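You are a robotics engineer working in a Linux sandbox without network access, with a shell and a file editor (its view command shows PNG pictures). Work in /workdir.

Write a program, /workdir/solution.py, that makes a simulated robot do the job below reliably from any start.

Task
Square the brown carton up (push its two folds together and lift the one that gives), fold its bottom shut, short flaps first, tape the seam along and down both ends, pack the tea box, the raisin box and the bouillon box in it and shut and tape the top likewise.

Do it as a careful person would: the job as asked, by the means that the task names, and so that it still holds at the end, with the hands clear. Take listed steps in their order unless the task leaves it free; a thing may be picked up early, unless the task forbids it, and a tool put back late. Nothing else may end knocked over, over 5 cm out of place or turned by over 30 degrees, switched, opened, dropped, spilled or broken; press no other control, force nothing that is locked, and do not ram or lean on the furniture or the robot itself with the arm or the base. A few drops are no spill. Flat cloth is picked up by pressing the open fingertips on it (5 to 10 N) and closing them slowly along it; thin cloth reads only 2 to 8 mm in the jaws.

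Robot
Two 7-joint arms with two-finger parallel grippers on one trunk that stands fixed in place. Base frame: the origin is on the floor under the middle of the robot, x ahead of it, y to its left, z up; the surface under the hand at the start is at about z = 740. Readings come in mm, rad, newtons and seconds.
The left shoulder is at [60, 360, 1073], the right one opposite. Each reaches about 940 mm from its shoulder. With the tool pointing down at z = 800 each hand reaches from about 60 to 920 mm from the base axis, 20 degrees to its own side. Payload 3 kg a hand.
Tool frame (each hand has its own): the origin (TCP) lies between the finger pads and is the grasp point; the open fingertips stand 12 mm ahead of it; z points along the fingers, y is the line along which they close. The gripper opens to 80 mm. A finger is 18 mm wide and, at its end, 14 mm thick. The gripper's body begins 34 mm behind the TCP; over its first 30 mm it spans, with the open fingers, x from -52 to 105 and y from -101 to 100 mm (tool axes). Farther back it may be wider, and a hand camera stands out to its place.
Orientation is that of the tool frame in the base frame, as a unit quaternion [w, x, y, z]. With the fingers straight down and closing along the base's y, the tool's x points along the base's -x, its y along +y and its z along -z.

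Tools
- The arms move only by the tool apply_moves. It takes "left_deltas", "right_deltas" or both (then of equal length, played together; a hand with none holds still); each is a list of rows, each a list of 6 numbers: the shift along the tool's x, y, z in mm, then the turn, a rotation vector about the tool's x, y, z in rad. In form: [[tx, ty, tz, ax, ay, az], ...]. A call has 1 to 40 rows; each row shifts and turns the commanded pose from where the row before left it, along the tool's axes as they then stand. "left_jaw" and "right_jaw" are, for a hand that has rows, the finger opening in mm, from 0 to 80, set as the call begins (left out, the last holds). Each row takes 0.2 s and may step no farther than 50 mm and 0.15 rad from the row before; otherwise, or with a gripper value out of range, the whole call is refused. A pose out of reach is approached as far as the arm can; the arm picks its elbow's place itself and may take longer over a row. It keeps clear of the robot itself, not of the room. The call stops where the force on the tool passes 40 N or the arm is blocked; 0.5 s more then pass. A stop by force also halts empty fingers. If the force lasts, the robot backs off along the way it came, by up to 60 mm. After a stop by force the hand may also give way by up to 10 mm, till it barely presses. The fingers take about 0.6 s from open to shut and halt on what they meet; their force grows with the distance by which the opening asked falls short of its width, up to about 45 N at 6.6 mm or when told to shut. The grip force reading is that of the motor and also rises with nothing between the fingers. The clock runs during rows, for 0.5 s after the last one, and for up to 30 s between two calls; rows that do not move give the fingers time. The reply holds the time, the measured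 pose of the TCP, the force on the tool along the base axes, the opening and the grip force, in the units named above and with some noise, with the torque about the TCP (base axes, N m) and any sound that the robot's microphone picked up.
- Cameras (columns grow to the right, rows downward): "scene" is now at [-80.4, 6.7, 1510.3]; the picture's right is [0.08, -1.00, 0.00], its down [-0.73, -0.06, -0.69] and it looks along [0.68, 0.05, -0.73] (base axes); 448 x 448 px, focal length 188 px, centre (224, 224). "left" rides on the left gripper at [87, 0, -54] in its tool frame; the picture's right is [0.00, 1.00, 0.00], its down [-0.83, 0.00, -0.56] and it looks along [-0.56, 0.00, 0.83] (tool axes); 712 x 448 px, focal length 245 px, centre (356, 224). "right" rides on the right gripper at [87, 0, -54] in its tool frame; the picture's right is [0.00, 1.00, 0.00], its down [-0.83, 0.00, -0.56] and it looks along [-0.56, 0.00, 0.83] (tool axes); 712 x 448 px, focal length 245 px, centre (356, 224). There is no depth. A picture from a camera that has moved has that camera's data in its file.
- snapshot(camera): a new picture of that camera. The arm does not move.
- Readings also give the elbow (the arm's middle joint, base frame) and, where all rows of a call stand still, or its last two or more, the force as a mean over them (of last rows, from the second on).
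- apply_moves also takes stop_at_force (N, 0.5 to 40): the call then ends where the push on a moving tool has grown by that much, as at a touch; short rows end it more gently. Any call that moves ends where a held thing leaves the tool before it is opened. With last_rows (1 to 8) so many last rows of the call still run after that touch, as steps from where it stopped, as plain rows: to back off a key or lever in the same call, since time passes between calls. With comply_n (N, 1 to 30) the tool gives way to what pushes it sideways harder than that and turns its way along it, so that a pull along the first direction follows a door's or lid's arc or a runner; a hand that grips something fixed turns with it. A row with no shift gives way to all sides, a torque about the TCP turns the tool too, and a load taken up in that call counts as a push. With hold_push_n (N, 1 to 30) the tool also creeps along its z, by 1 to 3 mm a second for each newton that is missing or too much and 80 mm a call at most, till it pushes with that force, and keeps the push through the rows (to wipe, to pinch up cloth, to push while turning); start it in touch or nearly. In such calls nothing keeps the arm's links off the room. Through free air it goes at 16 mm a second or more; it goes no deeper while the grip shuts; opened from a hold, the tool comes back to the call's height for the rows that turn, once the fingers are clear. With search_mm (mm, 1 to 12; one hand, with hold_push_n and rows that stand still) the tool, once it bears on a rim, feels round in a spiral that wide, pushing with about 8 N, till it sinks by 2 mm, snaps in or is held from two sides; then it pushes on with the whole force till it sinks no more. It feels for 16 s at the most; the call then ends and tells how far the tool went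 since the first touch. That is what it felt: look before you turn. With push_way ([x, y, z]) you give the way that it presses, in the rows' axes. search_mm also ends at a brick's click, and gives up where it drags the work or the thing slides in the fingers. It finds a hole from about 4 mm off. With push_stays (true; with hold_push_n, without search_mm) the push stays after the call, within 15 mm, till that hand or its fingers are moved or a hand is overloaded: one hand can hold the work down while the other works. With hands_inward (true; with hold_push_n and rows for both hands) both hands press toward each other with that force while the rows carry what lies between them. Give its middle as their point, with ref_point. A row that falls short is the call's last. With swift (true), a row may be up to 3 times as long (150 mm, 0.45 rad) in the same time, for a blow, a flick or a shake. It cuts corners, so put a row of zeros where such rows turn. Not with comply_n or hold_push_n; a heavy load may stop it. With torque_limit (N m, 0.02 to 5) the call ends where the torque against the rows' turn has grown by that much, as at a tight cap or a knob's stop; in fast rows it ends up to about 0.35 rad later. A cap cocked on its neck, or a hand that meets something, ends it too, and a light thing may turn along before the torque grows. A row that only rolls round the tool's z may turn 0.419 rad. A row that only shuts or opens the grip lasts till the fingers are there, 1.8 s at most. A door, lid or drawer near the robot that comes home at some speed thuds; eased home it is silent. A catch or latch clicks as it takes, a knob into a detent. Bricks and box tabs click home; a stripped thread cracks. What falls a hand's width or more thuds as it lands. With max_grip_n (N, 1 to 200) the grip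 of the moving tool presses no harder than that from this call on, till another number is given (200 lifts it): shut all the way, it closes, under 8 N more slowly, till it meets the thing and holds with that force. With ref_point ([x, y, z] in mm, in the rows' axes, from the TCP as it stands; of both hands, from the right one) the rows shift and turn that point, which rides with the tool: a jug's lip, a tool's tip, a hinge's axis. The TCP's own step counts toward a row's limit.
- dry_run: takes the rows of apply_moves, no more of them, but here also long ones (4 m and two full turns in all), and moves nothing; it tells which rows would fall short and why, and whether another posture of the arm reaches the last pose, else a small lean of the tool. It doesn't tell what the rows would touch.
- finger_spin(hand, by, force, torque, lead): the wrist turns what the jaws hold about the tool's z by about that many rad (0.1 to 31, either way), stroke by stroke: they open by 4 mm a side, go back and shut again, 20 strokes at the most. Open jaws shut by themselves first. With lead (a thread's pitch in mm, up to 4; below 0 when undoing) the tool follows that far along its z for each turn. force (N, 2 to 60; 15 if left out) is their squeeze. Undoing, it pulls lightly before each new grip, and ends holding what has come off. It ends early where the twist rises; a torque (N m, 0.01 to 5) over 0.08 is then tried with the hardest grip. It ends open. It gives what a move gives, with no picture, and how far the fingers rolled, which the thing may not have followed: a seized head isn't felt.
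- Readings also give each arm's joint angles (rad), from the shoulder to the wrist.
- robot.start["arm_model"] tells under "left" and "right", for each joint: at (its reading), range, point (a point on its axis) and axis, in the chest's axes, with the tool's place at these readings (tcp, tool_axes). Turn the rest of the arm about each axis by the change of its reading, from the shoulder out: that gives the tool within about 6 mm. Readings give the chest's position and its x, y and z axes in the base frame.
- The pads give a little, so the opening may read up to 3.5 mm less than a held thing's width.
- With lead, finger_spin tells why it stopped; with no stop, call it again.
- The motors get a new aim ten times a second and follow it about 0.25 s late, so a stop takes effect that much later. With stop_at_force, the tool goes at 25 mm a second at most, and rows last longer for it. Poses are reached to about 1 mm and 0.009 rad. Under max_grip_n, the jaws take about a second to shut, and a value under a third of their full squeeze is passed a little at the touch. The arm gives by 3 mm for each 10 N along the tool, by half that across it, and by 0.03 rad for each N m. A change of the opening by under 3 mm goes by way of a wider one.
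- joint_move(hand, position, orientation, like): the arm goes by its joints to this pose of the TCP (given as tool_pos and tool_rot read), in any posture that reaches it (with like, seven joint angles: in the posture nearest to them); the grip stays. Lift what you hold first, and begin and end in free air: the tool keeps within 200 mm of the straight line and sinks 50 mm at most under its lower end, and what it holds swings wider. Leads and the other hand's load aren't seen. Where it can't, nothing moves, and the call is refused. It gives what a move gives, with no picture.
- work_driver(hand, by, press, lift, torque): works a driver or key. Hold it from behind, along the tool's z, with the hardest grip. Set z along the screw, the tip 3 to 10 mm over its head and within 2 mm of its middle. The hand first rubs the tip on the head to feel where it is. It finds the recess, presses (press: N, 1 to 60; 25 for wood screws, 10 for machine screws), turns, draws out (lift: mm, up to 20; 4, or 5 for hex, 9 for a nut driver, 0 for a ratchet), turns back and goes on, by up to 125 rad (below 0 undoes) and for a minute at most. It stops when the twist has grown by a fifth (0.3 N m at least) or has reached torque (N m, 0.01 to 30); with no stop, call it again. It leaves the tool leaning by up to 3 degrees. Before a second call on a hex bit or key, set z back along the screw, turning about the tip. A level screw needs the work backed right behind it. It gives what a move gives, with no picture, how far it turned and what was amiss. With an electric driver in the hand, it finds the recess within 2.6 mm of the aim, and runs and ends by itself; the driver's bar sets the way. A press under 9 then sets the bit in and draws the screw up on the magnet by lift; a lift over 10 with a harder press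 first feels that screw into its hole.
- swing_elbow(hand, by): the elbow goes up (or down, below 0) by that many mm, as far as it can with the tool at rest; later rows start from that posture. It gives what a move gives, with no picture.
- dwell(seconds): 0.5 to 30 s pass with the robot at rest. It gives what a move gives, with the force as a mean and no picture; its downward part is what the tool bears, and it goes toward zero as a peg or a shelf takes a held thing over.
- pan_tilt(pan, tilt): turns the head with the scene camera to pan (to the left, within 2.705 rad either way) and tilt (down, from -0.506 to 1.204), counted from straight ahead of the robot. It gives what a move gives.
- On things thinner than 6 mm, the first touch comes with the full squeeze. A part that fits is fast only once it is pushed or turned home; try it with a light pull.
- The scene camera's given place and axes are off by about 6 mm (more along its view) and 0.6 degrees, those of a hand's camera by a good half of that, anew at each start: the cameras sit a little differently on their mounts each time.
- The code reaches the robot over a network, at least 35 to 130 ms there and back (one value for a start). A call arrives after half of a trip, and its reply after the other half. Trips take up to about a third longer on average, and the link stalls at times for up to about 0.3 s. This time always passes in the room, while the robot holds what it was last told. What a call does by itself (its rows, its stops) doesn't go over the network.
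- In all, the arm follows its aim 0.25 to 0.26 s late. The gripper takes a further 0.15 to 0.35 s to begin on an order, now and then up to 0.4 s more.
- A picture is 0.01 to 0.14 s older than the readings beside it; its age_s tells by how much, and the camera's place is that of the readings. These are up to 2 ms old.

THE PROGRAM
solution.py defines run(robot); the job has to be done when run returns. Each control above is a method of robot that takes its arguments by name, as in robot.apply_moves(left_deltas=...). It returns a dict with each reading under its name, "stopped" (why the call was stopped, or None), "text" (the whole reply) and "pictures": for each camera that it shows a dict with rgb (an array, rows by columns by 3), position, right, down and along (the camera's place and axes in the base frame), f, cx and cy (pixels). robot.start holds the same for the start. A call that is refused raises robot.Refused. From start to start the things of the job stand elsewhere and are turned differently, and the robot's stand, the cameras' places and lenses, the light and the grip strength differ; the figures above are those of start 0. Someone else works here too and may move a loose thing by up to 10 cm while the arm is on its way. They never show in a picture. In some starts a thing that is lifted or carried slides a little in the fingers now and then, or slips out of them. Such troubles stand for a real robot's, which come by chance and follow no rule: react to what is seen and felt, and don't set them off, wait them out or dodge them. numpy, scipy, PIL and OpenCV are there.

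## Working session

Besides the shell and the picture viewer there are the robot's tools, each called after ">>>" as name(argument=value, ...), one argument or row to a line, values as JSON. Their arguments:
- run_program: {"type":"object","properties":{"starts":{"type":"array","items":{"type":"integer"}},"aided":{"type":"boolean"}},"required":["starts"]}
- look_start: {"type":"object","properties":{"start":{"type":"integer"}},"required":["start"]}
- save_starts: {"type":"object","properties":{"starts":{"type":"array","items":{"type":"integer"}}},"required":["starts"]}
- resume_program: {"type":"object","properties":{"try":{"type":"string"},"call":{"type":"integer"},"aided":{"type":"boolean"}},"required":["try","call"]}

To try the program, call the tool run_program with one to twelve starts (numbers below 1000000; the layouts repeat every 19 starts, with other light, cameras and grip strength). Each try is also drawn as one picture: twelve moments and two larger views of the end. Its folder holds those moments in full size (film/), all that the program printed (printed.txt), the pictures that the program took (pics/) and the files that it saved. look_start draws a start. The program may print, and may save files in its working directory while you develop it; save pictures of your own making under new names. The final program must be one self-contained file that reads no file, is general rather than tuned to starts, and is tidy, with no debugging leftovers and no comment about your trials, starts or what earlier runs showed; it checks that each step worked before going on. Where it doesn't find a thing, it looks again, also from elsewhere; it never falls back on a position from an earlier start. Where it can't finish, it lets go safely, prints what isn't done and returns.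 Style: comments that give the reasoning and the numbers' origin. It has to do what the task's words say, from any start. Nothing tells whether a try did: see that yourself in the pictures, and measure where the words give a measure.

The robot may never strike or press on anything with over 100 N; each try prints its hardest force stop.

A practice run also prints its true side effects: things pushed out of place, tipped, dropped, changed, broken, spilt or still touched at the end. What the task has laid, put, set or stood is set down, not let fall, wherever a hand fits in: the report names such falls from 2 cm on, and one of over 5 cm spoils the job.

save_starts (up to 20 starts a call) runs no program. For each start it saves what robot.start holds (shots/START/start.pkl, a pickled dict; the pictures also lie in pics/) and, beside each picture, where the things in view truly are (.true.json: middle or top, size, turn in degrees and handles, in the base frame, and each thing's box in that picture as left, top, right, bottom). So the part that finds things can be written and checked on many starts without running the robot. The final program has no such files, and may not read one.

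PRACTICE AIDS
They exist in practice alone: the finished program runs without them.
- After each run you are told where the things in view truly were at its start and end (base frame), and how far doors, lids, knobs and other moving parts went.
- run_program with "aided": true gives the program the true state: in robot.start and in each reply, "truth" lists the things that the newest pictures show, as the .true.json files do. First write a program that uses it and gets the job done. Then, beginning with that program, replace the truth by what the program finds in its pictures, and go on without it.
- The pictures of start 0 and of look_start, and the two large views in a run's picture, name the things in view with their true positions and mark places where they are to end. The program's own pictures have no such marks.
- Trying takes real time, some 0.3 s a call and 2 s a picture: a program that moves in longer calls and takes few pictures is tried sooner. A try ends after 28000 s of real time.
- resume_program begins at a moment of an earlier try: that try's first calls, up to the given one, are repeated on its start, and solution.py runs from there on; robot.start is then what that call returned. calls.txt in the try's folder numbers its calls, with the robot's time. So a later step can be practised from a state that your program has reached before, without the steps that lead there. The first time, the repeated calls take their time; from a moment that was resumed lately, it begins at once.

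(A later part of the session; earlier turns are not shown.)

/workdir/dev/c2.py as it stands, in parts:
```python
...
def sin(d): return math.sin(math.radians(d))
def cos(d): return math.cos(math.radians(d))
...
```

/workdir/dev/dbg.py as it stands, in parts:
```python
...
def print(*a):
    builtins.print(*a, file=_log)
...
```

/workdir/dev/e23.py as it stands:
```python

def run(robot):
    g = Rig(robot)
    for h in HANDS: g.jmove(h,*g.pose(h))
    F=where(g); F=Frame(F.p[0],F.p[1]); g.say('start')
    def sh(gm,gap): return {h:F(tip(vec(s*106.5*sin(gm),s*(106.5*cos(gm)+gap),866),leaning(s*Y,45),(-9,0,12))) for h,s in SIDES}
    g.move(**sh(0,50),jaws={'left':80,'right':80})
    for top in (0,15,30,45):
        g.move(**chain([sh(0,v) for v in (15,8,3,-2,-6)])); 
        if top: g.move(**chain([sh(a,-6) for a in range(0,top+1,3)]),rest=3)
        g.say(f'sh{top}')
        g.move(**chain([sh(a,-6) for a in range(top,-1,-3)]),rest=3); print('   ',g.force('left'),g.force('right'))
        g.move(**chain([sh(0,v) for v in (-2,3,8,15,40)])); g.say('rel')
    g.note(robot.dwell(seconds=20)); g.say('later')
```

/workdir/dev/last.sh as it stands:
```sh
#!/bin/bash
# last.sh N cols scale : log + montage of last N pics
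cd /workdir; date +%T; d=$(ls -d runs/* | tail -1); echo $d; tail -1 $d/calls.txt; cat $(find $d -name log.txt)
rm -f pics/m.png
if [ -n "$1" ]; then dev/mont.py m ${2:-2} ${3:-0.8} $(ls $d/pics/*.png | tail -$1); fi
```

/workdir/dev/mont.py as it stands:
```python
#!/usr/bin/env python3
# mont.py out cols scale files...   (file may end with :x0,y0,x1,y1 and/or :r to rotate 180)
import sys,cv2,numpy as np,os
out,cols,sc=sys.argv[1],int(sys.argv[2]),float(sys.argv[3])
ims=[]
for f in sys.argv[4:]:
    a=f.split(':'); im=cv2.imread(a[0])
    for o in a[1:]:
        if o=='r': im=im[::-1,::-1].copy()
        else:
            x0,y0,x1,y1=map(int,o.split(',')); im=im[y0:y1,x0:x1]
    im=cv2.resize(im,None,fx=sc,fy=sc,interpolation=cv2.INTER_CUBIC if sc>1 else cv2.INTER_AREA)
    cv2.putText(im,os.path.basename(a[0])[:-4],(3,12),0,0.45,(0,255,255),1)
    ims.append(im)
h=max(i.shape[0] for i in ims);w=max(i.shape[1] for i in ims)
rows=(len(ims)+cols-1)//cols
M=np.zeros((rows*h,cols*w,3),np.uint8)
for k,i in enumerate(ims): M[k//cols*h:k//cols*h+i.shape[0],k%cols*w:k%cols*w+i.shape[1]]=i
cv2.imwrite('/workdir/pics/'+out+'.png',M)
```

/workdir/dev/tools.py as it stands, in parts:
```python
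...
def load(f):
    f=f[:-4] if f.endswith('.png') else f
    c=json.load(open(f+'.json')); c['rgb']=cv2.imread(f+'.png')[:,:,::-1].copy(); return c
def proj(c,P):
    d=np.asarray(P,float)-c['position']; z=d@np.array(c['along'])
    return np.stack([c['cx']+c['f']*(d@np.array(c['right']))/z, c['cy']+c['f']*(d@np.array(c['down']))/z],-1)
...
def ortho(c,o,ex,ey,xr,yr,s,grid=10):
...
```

View /workdir/pics/m.png

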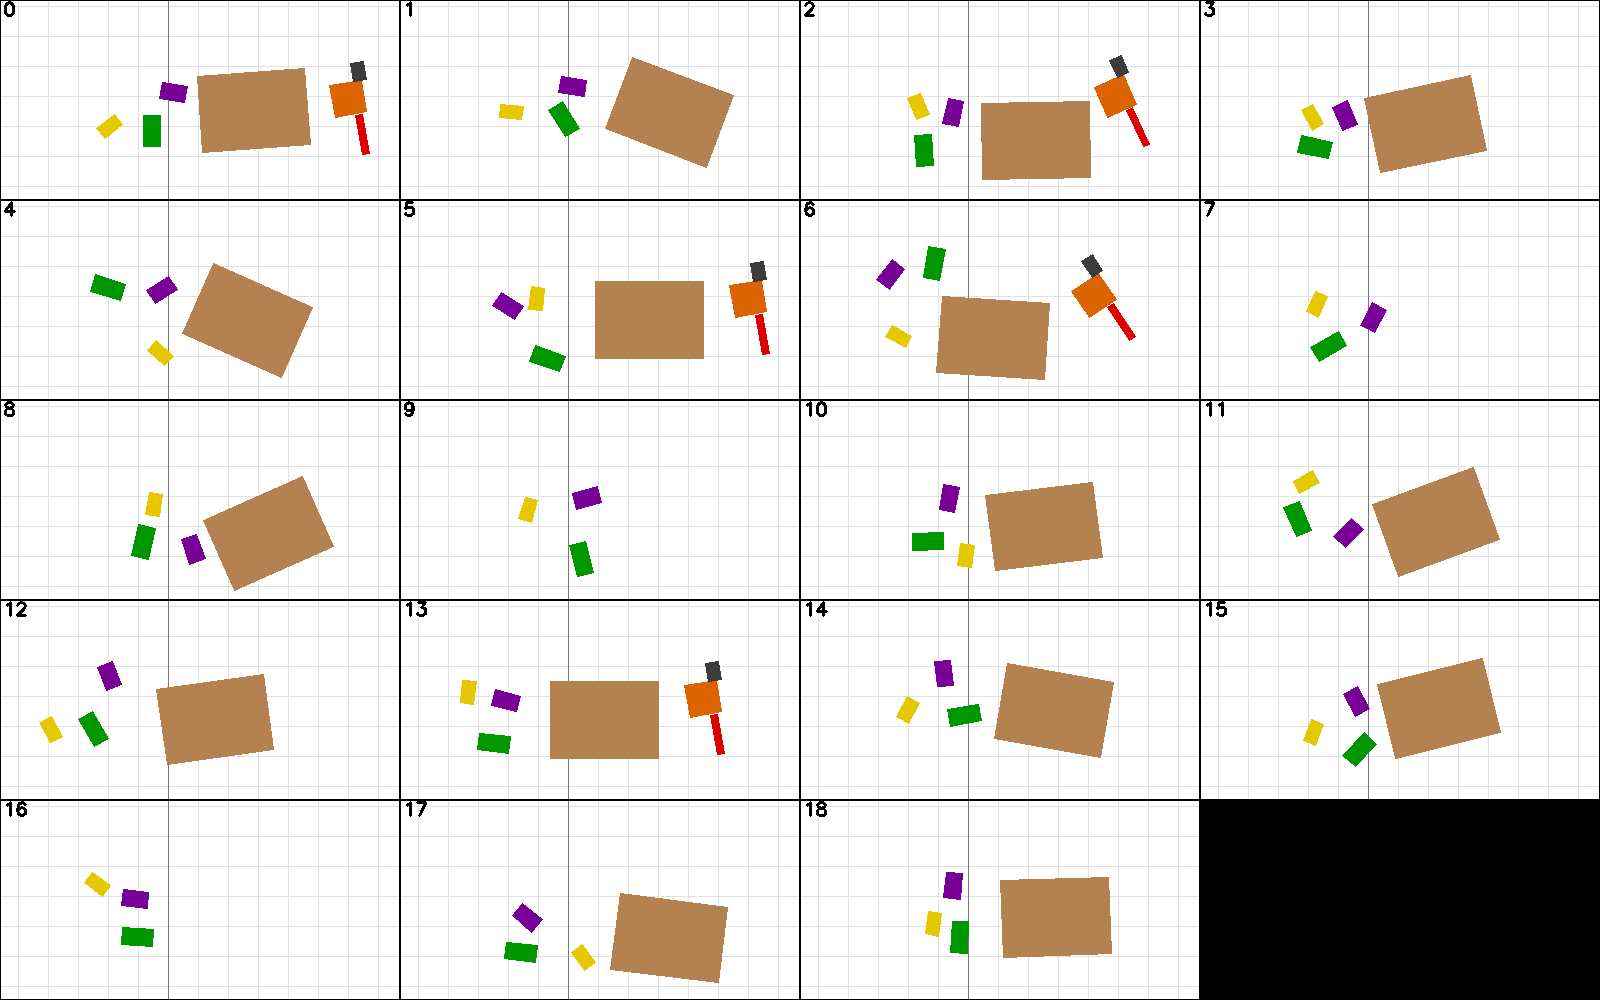

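```bash
cd /workdir/dev; sed -i "s/    for h in HANDS: g.jmove(h,\*g.pose(h))/    g.snap('scene')/; s/F=where(g); F=Frame(F.p\[0\],F.p\[1\]);/F=Frame(646,0);/" e23.py; cat lib0.py dbg.py c2.py e23.py > ../solution.py; cat ../runs/020_start13/log.txt | head -5; sed -n 40,50p ../runs/020_start13/calls.txt
cat > /tmp/a.py <<'E'
import sys; sys.path.insert(0,'/workdir/dev')
from tools import *
ims=[]
for s in range(19):
    c=load(f'/workdir/shots/{s}/pics/000_scene')
    im=ortho(c,[0,0,740],[0,-1,0],[1,0,0],(-700,900),(400,1200),0.3,0)
    for y in range(-800,701,100):
        for x in range(500,1101,100): cv2.circle(im,(int((700-y)*.3),int((1200-x)*.3)),1,(0,0,255) if y==0 else (255,255,0),-1)
    cv2.putText(im,str(s),(3,235),0,0.6,(0,255,255),2); ims.append(im)
ims.append(ims[0]*0)
cv2.imwrite('/workdir/pics/m.png',np.vstack([np.hstack(ims[i:i+4]) for i in range(0,20,4)]))
E
python3 /tmp/a.py
```

```text
[64#3] sq: L(697,29,870)e(1,5,0)F(-1,10,0)w50 R(696,-217,873)e(0,-4,4)F(1,-10,-1)w50 | bouillon[813,333,756]y-7 carton[620,-94,867]y-88t90 Bb=0 Bt=1 Fb=0 Ft=0 Lb=0 Lt=0 LW=88 Rb=0 Rt=0 raisin[784,206,755]y-105 gun[754,-466,769]y10 tea[642,246,760]y-97 
[67#4] moved: L(647,122,870)e(2,3,0)F(-1,10,1)w50 R(647,-124,872)e(2,-5,3)F(0,-9,2)w50 | carton[571,-1,866]y-88t90 
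[69#5] rel: L(646,174,869)F(0,2,0)w50 R(645,-174,872)F(0,0,0)w50 | carton[569,1,866]y-87t90 LW=86 
[74#8] inside: L(690,21,982)F(0,-1,1)w0 R(600,-21,984)F(-1,0,1)w0 | 
[76#9] fl30: L(728,20,978)e(-3,-2,2)F(-6,-2,5)w0 R(561,-21,981)e(2,1,5)F(6,3,5)w0 | carton[569,1,866]y-95t90 Bb=-20 Fb=-21 LW=94 
40 60.5 s snapshot
41 62.3 s apply_moves
42 63.7 s apply_moves
43 66.9 s apply_moves
44 68.7 s apply_moves
45 70.7 s apply_moves
46 73.9 s apply_moves
47 74.0 s snapshot
48 76.4 s apply_moves
49 77.7 s apply_moves
50 80.9 s apply_moves
```

View /workdir/pics/m.png

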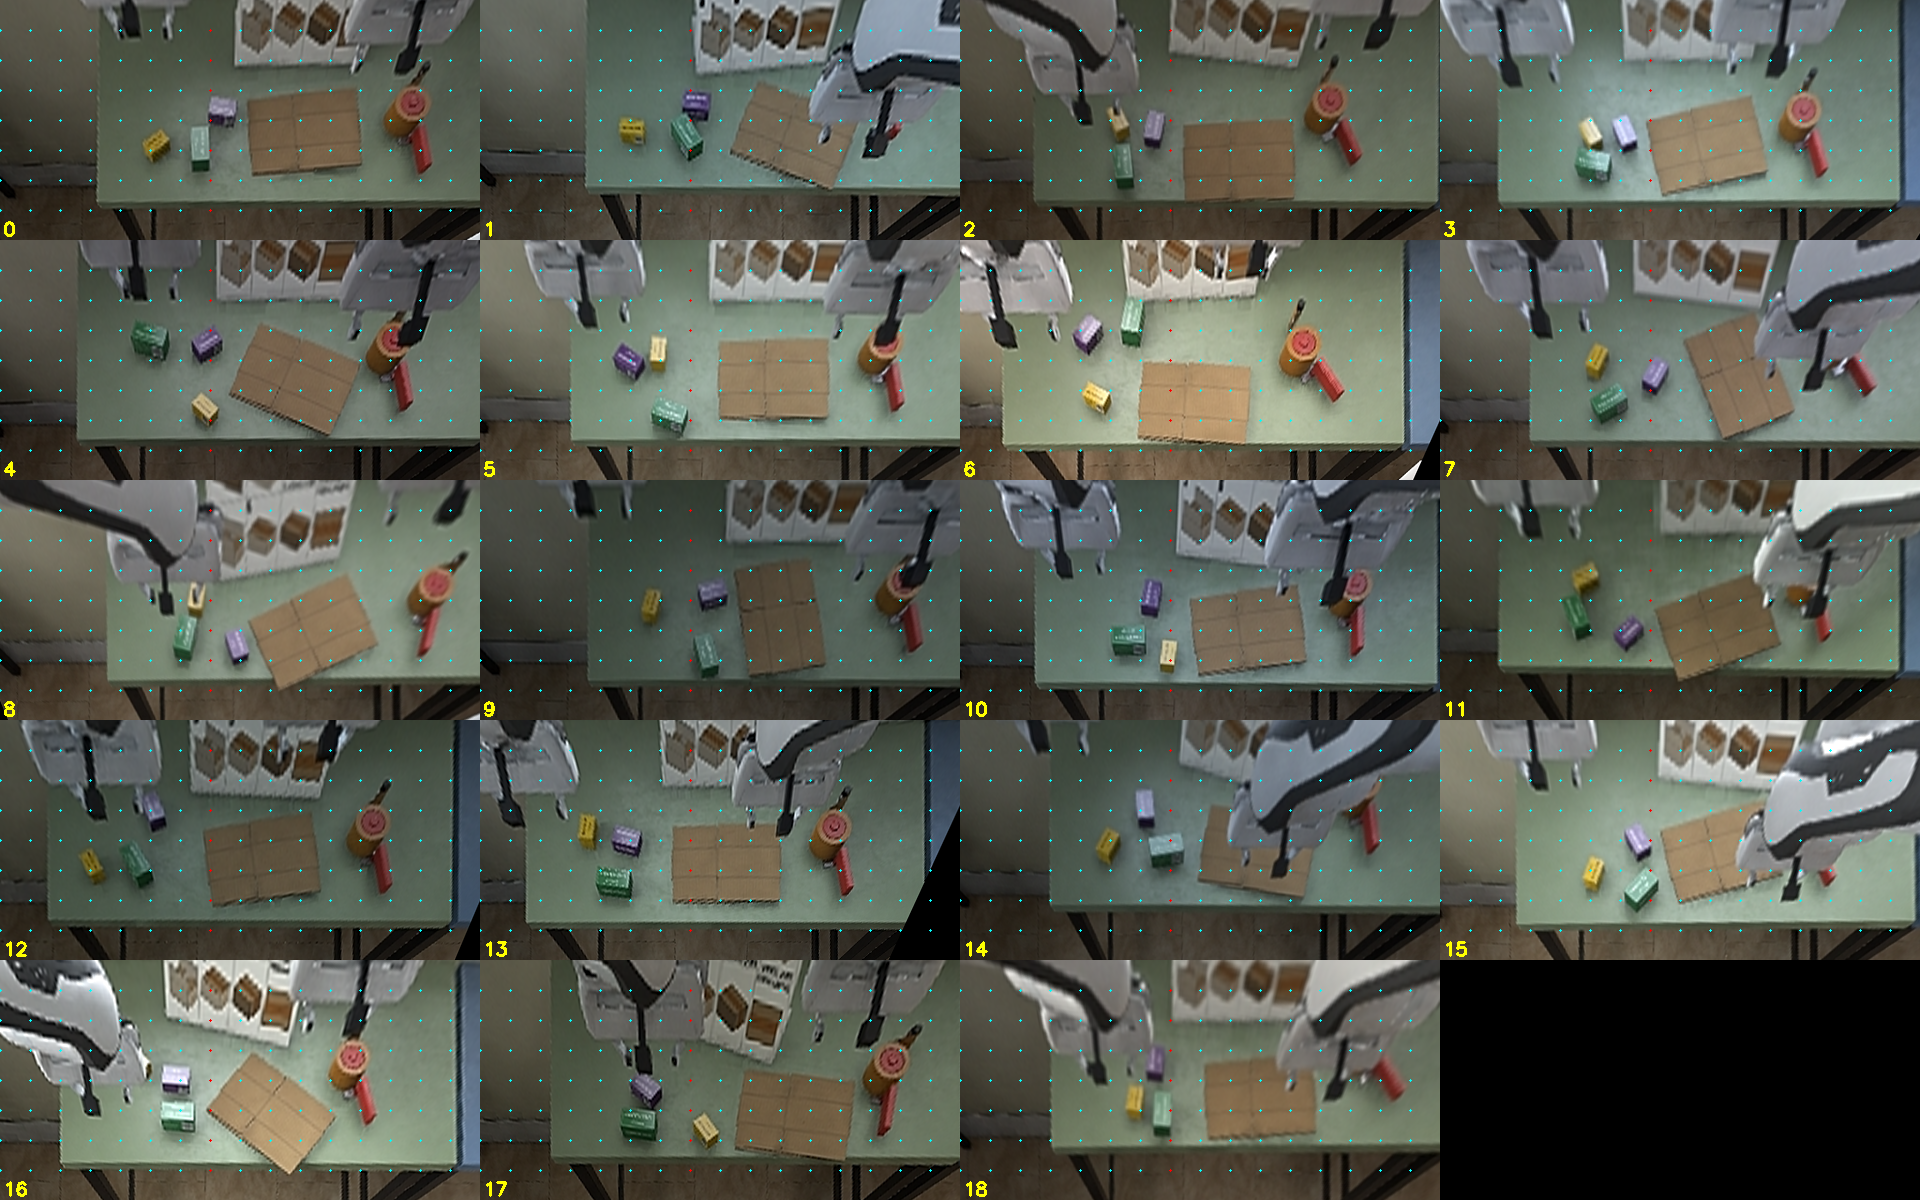

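>>> resume_program(
  try="020_start13",
  call=44,
  aided=true,
)

```text
start 13: the program ran to its end; ended at 126 s after 18 calls; force stops 0; side effects: none; picture: runs/040_start13/film.png
truly, at the start (base frame, mm): brown carton middle [720.0, -45.0, 742.0], turned -90.0 degrees; tea box middle [642.0, 246.0, 760.0], turned -97.0 degrees; brown carton inside top [675.0, -45.0, 818.0], turned -90.0 degrees; raisin box middle [784.0, 206.0, 755.0], turned -105.0 degrees; bouillon box middle [813.0, 333.0, 756.0], turned -7.0 degrees; brown carton back bottom flap middle [631.0, -195.0, 751.0], turned to 0.0 degrees (shut 90.0, open 0.0); brown carton back wall middle [720.0, -195.0, 751.0], turned to 178.0 degrees (shut 90.0, open 0.0); brown carton front bottom flap middle [631.0, -45.0, 742.0], turned to 0.0 degrees (shut 90.0, open 0.0); brown carton left bottom flap middle [635.0, -15.0, 748.0], turned to 0.0 degrees (shut 90.0, open 0.0); brown carton left wall middle [720.0, -15.0, 748.0], turned to 2.0 degrees (shut 90.0, open 0.0); brown carton back top flap middle [809.0, -195.0, 751.0], turned to 0.0 degrees (shut 90.0, open 0.0); brown carton front top flap middle [809.0, -45.0, 742.0], turned to 0.0 degrees (shut 90.0, open 0.0); brown carton left top flap middle [805.0, -15.0, 748.0], turned to 0.0 degrees (shut 90.0, open 0.0); red tape gun middle [754.0, -466.0, 769.0], turned 10.0 degrees
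truly, at the end (base frame, mm): brown carton middle [566.0, 0.0, 866.0], turned -95.0 degrees; tea box middle [642.0, 246.0, 760.0], turned -97.0 degrees; raisin box middle [784.0, 206.0, 755.0], turned -105.0 degrees; bouillon box middle [813.0, 333.0, 756.0], turned -7.0 degrees; brown carton left wall middle [652.0, 106.0, 866.0], turned to 94.4 degrees (shut 90.0, open 0.0); brown carton right wall middle [635.0, -107.0, 866.0], turned to 94.4 degrees (shut 90.0, open 0.0); brown carton left bottom flap middle [652.0, 106.0, 951.0], turned to 0.0 degrees (shut 90.0, open 0.0); brown carton right bottom flap middle [634.0, -107.0, 951.0], turned to -0.0 degrees (shut 90.0, open 0.0); brown carton left top flap middle [652.0, 106.0, 782.0], turned to 0.0 degrees (shut 90.0, open 0.0); brown carton right top flap middle [634.0, -107.0, 782.0], turned to 0.0 degrees (shut 90.0, open 0.0); brown carton back wall middle [720.0, -1.0, 866.0], turned to 85.6 degrees (shut 90.0, open 0.0); brown carton back bottom flap middle [720.0, -1.0, 955.0], turned to 0.0 degrees (shut 90.0, open 0.0); brown carton back top flap middle [720.0, -1.0, 778.0], turned to 0.6 degrees (shut 90.0, open 0.0); brown carton front bottom flap middle [567.0, 0.0, 955.0], turned to 0.2 degrees (shut 90.0, open 0.0); brown carton front top flap middle [566.0, 0.0, 778.0], turned to -0.1 degrees (shut 90.0, open 0.0); red tape gun middle [754.0, -466.0, 769.0], turned 10.0 degrees
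truly, parts that move: brown carton back bottom flap turns from 90 (shut) to 0 (open) degrees: 0 at the start, 0 to 0 on the way, 0 at the end; brown carton back wall turns from 90 (shut) to 0 (open) degrees: 178 at the start, 45 to 178 on the way, 85.6 at the end; brown carton front bottom flap turns from 90 (shut) to 0 (open) degrees: 0 at the start, 0 to 0.2 on the way, 0.2 at the end; brown carton left bottom flap turns from 90 (shut) to 0 (open) degrees: 0 at the start, 0 to 0 on the way, 0 at the end; brown carton left wall turns from 90 (shut) to 0 (open) degrees: 2 at the start, 2 to 135 on the way, 94.4 at the end; brown carton back top flap turns from 90 (shut) to 0 (open) degrees: 0 at the start, 0 to 1.1 on the way, 0.6 at the end; brown carton front top flap turns from 90 (shut) to 0 (open) degrees: 0 at the start, -0.5 to 1.1 on the way, -0.1 at the end; brown carton left top flap turns from 90 (shut) to 0 (open) degrees: 0 at the start, 0 to 0 on the way, 0 at the end
```

>>> save_starts(
  starts=[19,20,21,22,23,24,25,26,27,28,29,30,31,32,33,34,35,36,37],
)

```text
shots/19: start.pkl, pics/000_scene.true.json, pics/000_right.true.json, pics/000_left.true.json
shots/20: start.pkl, pics/000_scene.true.json, pics/000_right.true.json, pics/000_left.true.json
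shots/21: start.pkl, pics/000_scene.true.json, pics/000_right.true.json, pics/000_left.true.json
shots/22: start.pkl, pics/000_scene.true.json, pics/000_right.true.json, pics/000_left.true.json
shots/23: start.pkl, pics/000_scene.true.json, pics/000_right.true.json, pics/000_left.true.json
shots/24: start.pkl, pics/000_scene.true.json, pics/000_right.true.json, pics/000_left.true.json
shots/25: start.pkl, pics/000_scene.true.json, pics/000_right.true.json, pics/000_left.true.json
shots/26: start.pkl, pics/000_scene.true.json, pics/000_right.true.json, pics/000_left.true.json
shots/27: start.pkl, pics/000_scene.true.json, pics/000_right.true.json, pics/000_left.true.json
shots/28: start.pkl, pics/000_scene.true.json, pics/000_right.true.json, pics/000_left.true.json
shots/29: start.pkl, pics/000_scene.true.json, pics/000_right.true.json, pics/000_left.true.json
shots/30: start.pkl, pics/000_scene.true.json, pics/000_right.true.json, pics/000_left.true.json
shots/31: start.pkl, pics/000_scene.true.json, pics/000_right.true.json, pics/000_left.true.json
shots/32: start.pkl, pics/000_scene.true.json, pics/000_right.true.json, pics/000_left.true.json
shots/33: start.pkl, pics/000_scene.true.json, pics/000_right.true.json, pics/000_left.true.json
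shots/34: start.pkl, pics/000_scene.true.json, pics/000_right.true.json, pics/000_left.true.json
shots/35: start.pkl, pics/000_scene.true.json, pics/000_right.true.json, pics/000_left.true.json
shots/36: start.pkl, pics/000_scene.true.json, pics/000_right.true.json, pics/000_left.true.json
shots/37: start.pkl, pics/000_scene.true.json, pics/000_right.true.json, pics/000_left.true.json
```

```bash
cd /workdir; dev/last.sh; dev/mont.py m 5 0.5 $(for s in 0 3 6 9 16 19 20 21 22 23 24 26 28 30 35; do echo shots/$s/pics/000_left.png; done) $(for s in 0 3 6 9 16 19 20 21 22 23; do echo shots/$s/pics/000_right.png; done); python3 - <<'E'
import json,glob
for s in (0,19,9,28,13,32):
    T={}
    for f in glob.glob(f'/workdir/shots/{s}/pics/*.true.json'):
        for e in json.load(open(f))['things']: T[e['name']]=e
    print(s,[(k[:6],T[k]['centre'],T[k]['yaw']) for k in ('brown carton','tea box','red tape gun') if k in T], json.load(open(f'/workdir/shots/{s}/pics/000_left.json'))['f'])
E
```

```text
17:35:10
runs/040_start13
62 126.0 s dwell
[69#1] start: L(645,174,869)F(0,0,1)w50 R(644,-174,871)F(-1,0,0)w50 | bouillon[813,333,756]y-7 carton[569,1,866]y-87t90 Bb=0 Bt=1 Fb=0 Ft=0 Lb=0 Lt=0 LW=86 Rb=0 Rt=0 raisin[784,206,755]y-105 gun[754,-466,769]y10 tea[642,246,760]y-97 
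[72#3] sh0: L(648,123,869)e(2,8,1)F(-1,13,0)w80 R(650,-123,868)e(4,-8,0)F(1,-14,-2)w80 | carton[572,0,867]y-87t90 
    [-1.5 13.4 -0.4] [  0.7 -12.3  -0.2]
[75#5] rel: L(646,163,868)F(-1,0,2)w80 R(646,-160,867)F(0,0,0)w80 | carton[569,1,866]y-86t90 LW=85 
[79#7] sh15: L(676,122,869)e(3,10,1)F(3,19,0)w80 R(622,-121,868)e(4,-9,-1)F(-3,-18,0)w80 | carton[572,1,867]y-101t90 LW=101 
    [-0.3 13.5  0. ] [  1.  -12.9   0.4]
[83#9] rel: L(646,162,868)F(1,1,0)w80 R(648,-164,867)e(2,-2,-1)F(0,0,1)w80 | carton[569,0,866]y-86t90 Bt=0 Ft=1 LW=86 
[88#11] sh30: L(705,111,869)e(6,10,1)F(7,16,1)w80 R(593,-109,868)e(0,-8,-1)F(-8,-15,1)w80 | carton[570,2,867]y-119t90 Bt=1 LW=119 
    [-0.6 14.8 -1.1] [  1.4 -12.9  -0.9]
[93#13] rel: L(646,158,869)F(0,0,-1)w80 R(647,-163,868)F(0,-1,0)w80 | carton[568,0,866]y-86t90 Bt=0 Ft=0 LW=86 
[99#15] sh45: L(725,93,868)e(4,9,0)F(7,12,0)w79 R(572,-90,868)e(1,-5,0)F(-6,-14,-1)w79 | carton[570,4,866]y-136t90 Ft=1 LW=135 
    [ 1.3 13.7 -0.3] [ -0.8 -14.   -0.6]
[105#17] rel: L(646,160,867)F(0,0,1)w80 R(648,-163,868)F(0,-1,0)w80 | carton[566,0,866]y-95t90 Bt=1 Ft=0 LW=94 
[126#18] later: L(646,160,867)F(0,0,0)w80 R(648,-163,868)F(0,0,-1)w80 | 
0 [('brown ', [747.0, -211.0, 742.0], -86.0), ('tea bo', [683.0, 53.0, 760.0], -179.0), ('red ta', [754.0, -616.0, 769.0], 10.0)] 244.9
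19 [('brown ', [747.0, -211.0, 742.0], -86.0), ('tea bo', [683.0, 53.0, 760.0], -179.0)] 244.9
9 [('tea bo', [590.0, -45.0, 760.0], -165.0)] 244.9
28 [('tea bo', [590.0, -45.0, 760.0], -165.0)] 244.9
13 [('brown ', [720.0, -45.0, 742.0], -90.0), ('tea bo', [642.0, 246.0, 760.0], -97.0), ('red ta', [754.0, -466.0, 769.0], 10.0)] 244.9
32 [('brown ', [720.0, -45.0, 742.0], -90.0), ('tea bo', [642.0, 246.0, 760.0], -97.0), ('red ta', [754.0, -466.0, 769.0], 10.0)] 244.9
```

View /workdir/pics/m.png

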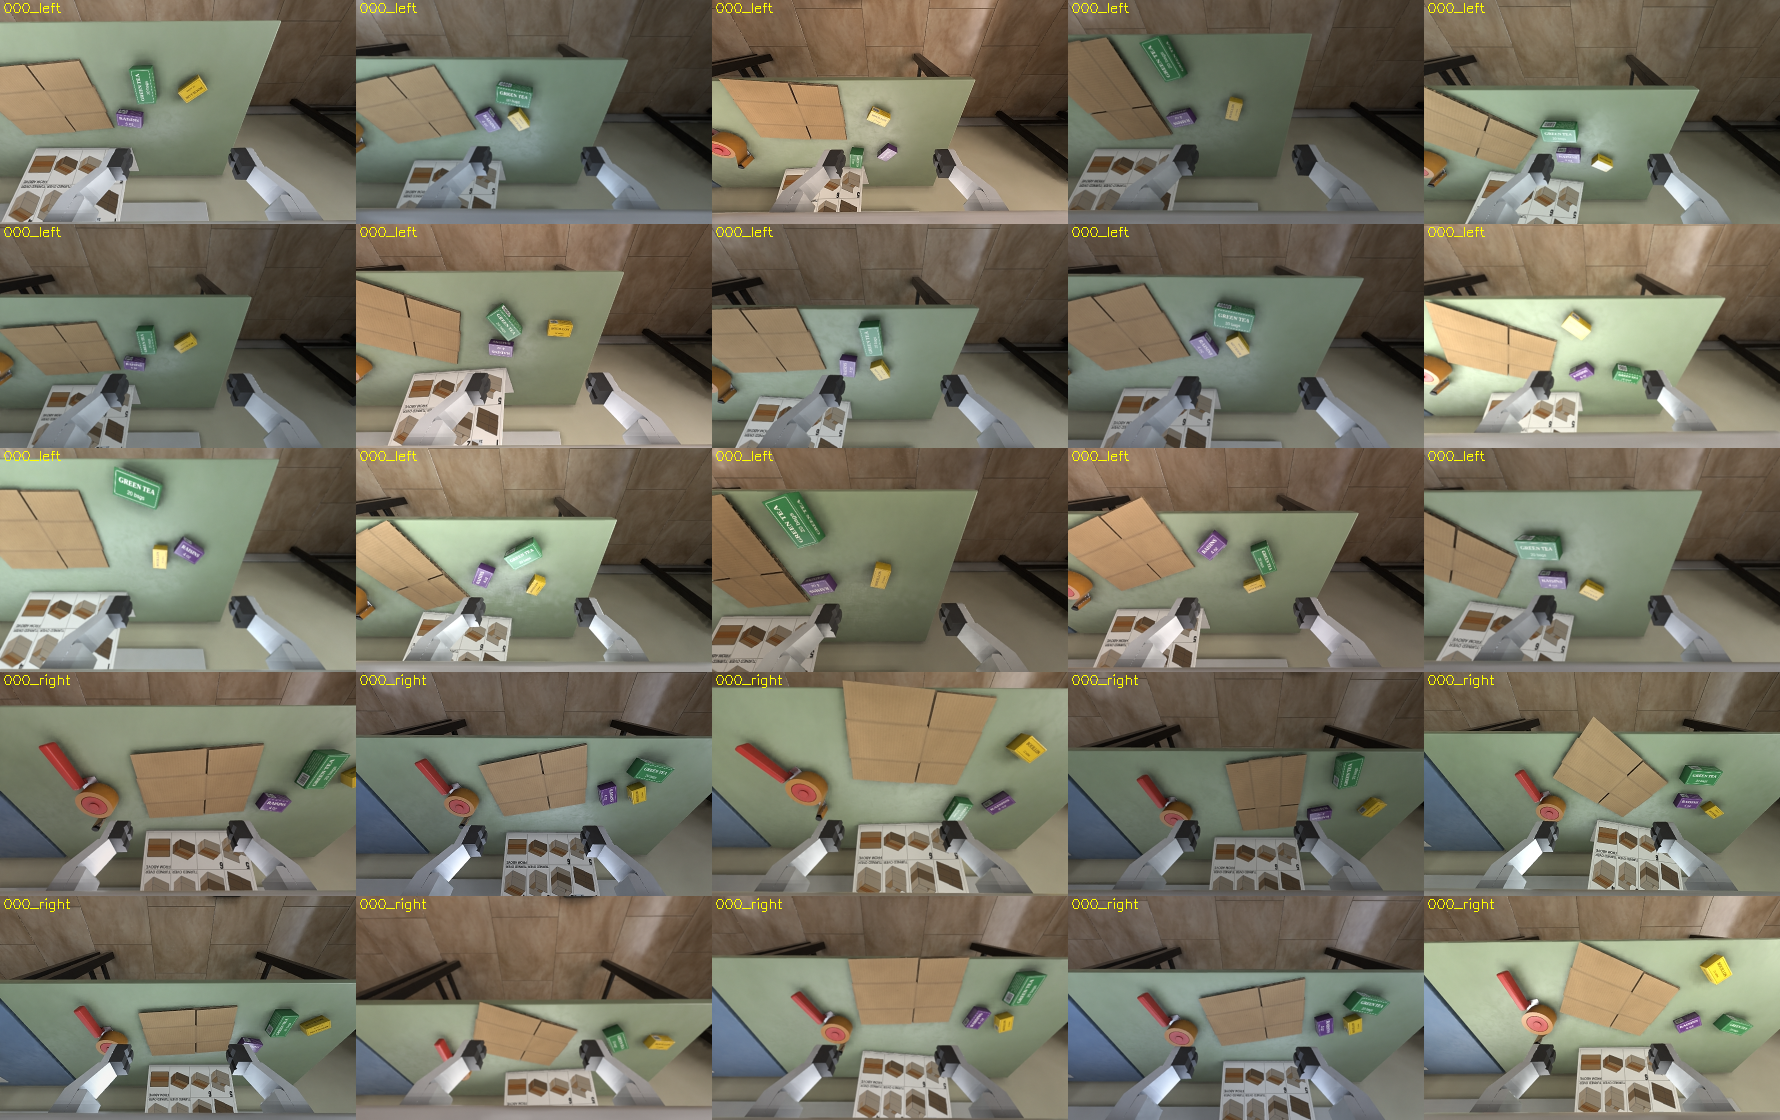

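```bash
cd /workdir/dev; cat > truth.py <<'E'
import json,glob,math,numpy as np
def layout(s):
    T={}
    for k in (s%19,s%19+19):
        for f in glob.glob(f'/workdir/shots/{k}/pics/*.true.json'):
            for e in json.load(open(f))['things']: T[e['name']]=e
    return T
def corners(e,lo,hi):
    a=math.radians(e['yaw']); R=np.array([[math.cos(a),-math.sin(a),0],[math.sin(a),math.cos(a),0],[0,0,1]])
    return np.array(e['centre'])+np.array([(x,y,z) for x in (lo[0],hi[0]) for y in (lo[1],hi[1]) for z in (lo[2],hi[2])])@R.T
E
cat > /tmp/a.py <<'E'
import sys; sys.path.insert(0,'/workdir/dev')
from tools import *; from truth import *
P=np.full((700,1400,3),255,np.uint8); rg=np.random.default_rng(0); tabs=[]
cols={'table':(160,160,160),'card':(40,90,160),'tea box':(0,160,0),'raisin box':(200,0,150),'bouillon box':(0,210,230),'gun':(0,0,255)}
pts=[]
for s in range(38):
  T=layout(s)
  for cam in ('left','right'):
    c=load(f'/workdir/shots/{s}/pics/000_{cam}'); im=cv2.GaussianBlur(c['rgb'].astype(np.float32),(0,0),1.0)+4
    ch=np.dstack([np.log(im[...,0]/im[...,1]),np.log(im[...,2]/im[...,1])])
    def mask(V,er):
        m=np.zeros(im.shape[:2],np.uint8)
        if ((V-c['position'])@c['along']).min()>20: cv2.fillConvexPoly(m,cv2.convexHull(proj(c,V).astype(np.int32)),1)
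        m[280:]=0
        return cv2.erode(m,np.ones((er,er),np.uint8))>0
    M={}
    for n in ('tea box','raisin box','bouillon box'): h=np.array(T[n]['size'])/2; M[n]=mask(corners(T[n],-h,h),11)
    if 'brown carton' in T: M['card']=mask(corners(T['brown carton'],(-105,-125,0),(255,125,5)),15)
    if 'red tape gun' in T: M['gun']=mask(corners(T['red tape gun'],(-153,-28,-15),(-30,-6,15)),11)
    g=(ch[...,0]<-0.02)&(ch[...,1]<-0.02); t=np.median(ch[g],0); tabs.append(t)
    m=mask(np.array([(x,y,740) for x in (600,860) for y in (-700,320)]),3)
    for k in M.values(): m&=cv2.dilate(k.astype(np.uint8),np.ones((45,45),np.uint8))==0
    if 'card' in M and cam=='left': M['table']=m
    for n,m in M.items():
        v=ch[m]
        if len(v)>30:
            for q in v[rg.integers(len(v),size=120)]: pts.append((q,t,cols[n]))
rg.shuffle(pts:=np.array(pts,object))
for q,t,col in pts:
    for k,w in enumerate((q,q-t)): cv2.circle(P,(int(700*k+330+w[0]*280),int(230-w[1]*280)),1,col,-1)
for k in (0,1):
    for v in np.arange(-1.5,1.3,0.25):
        cv2.line(P,(int(700*k+330+v*280),0),(int(700*k+330+v*280),700),(0,0,0) if v==0 else (200,200,200)) if v>=-1 else 0; cv2.line(P,(0,int(230-v*280)),(1400,int(230-v*280)),(0,0,0) if v==0 else (200,200,200))
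cv2.imwrite('/workdir/pics/m.png',P); tabs=np.array(tabs); print(tabs.min(0),tabs.max(0),tabs.mean(0))
print([s for s in range(19) if 'brown carton' not in layout(s)],[s for s in range(19) if 'red tape gun' not in layout(s)], {tuple(layout(s)[n]['size']) for s in range(19) for n in ('tea box','raisin box','bouillon box')},{layout(s)['tea box']['foot_top_z'][0] for s in range(19)})
E
python3 /tmp/a.py
```

```text
[-0.23356009 -0.28790253] [-0.0299195  -0.07124892] [-0.1049451  -0.16172655]
[7, 9] [1, 3, 8, 9, 11, 14, 15] {(75.0, 45.0, 32.0), (85.0, 54.0, 30.0), (105.0, 56.0, 40.0)} {740.0}
```

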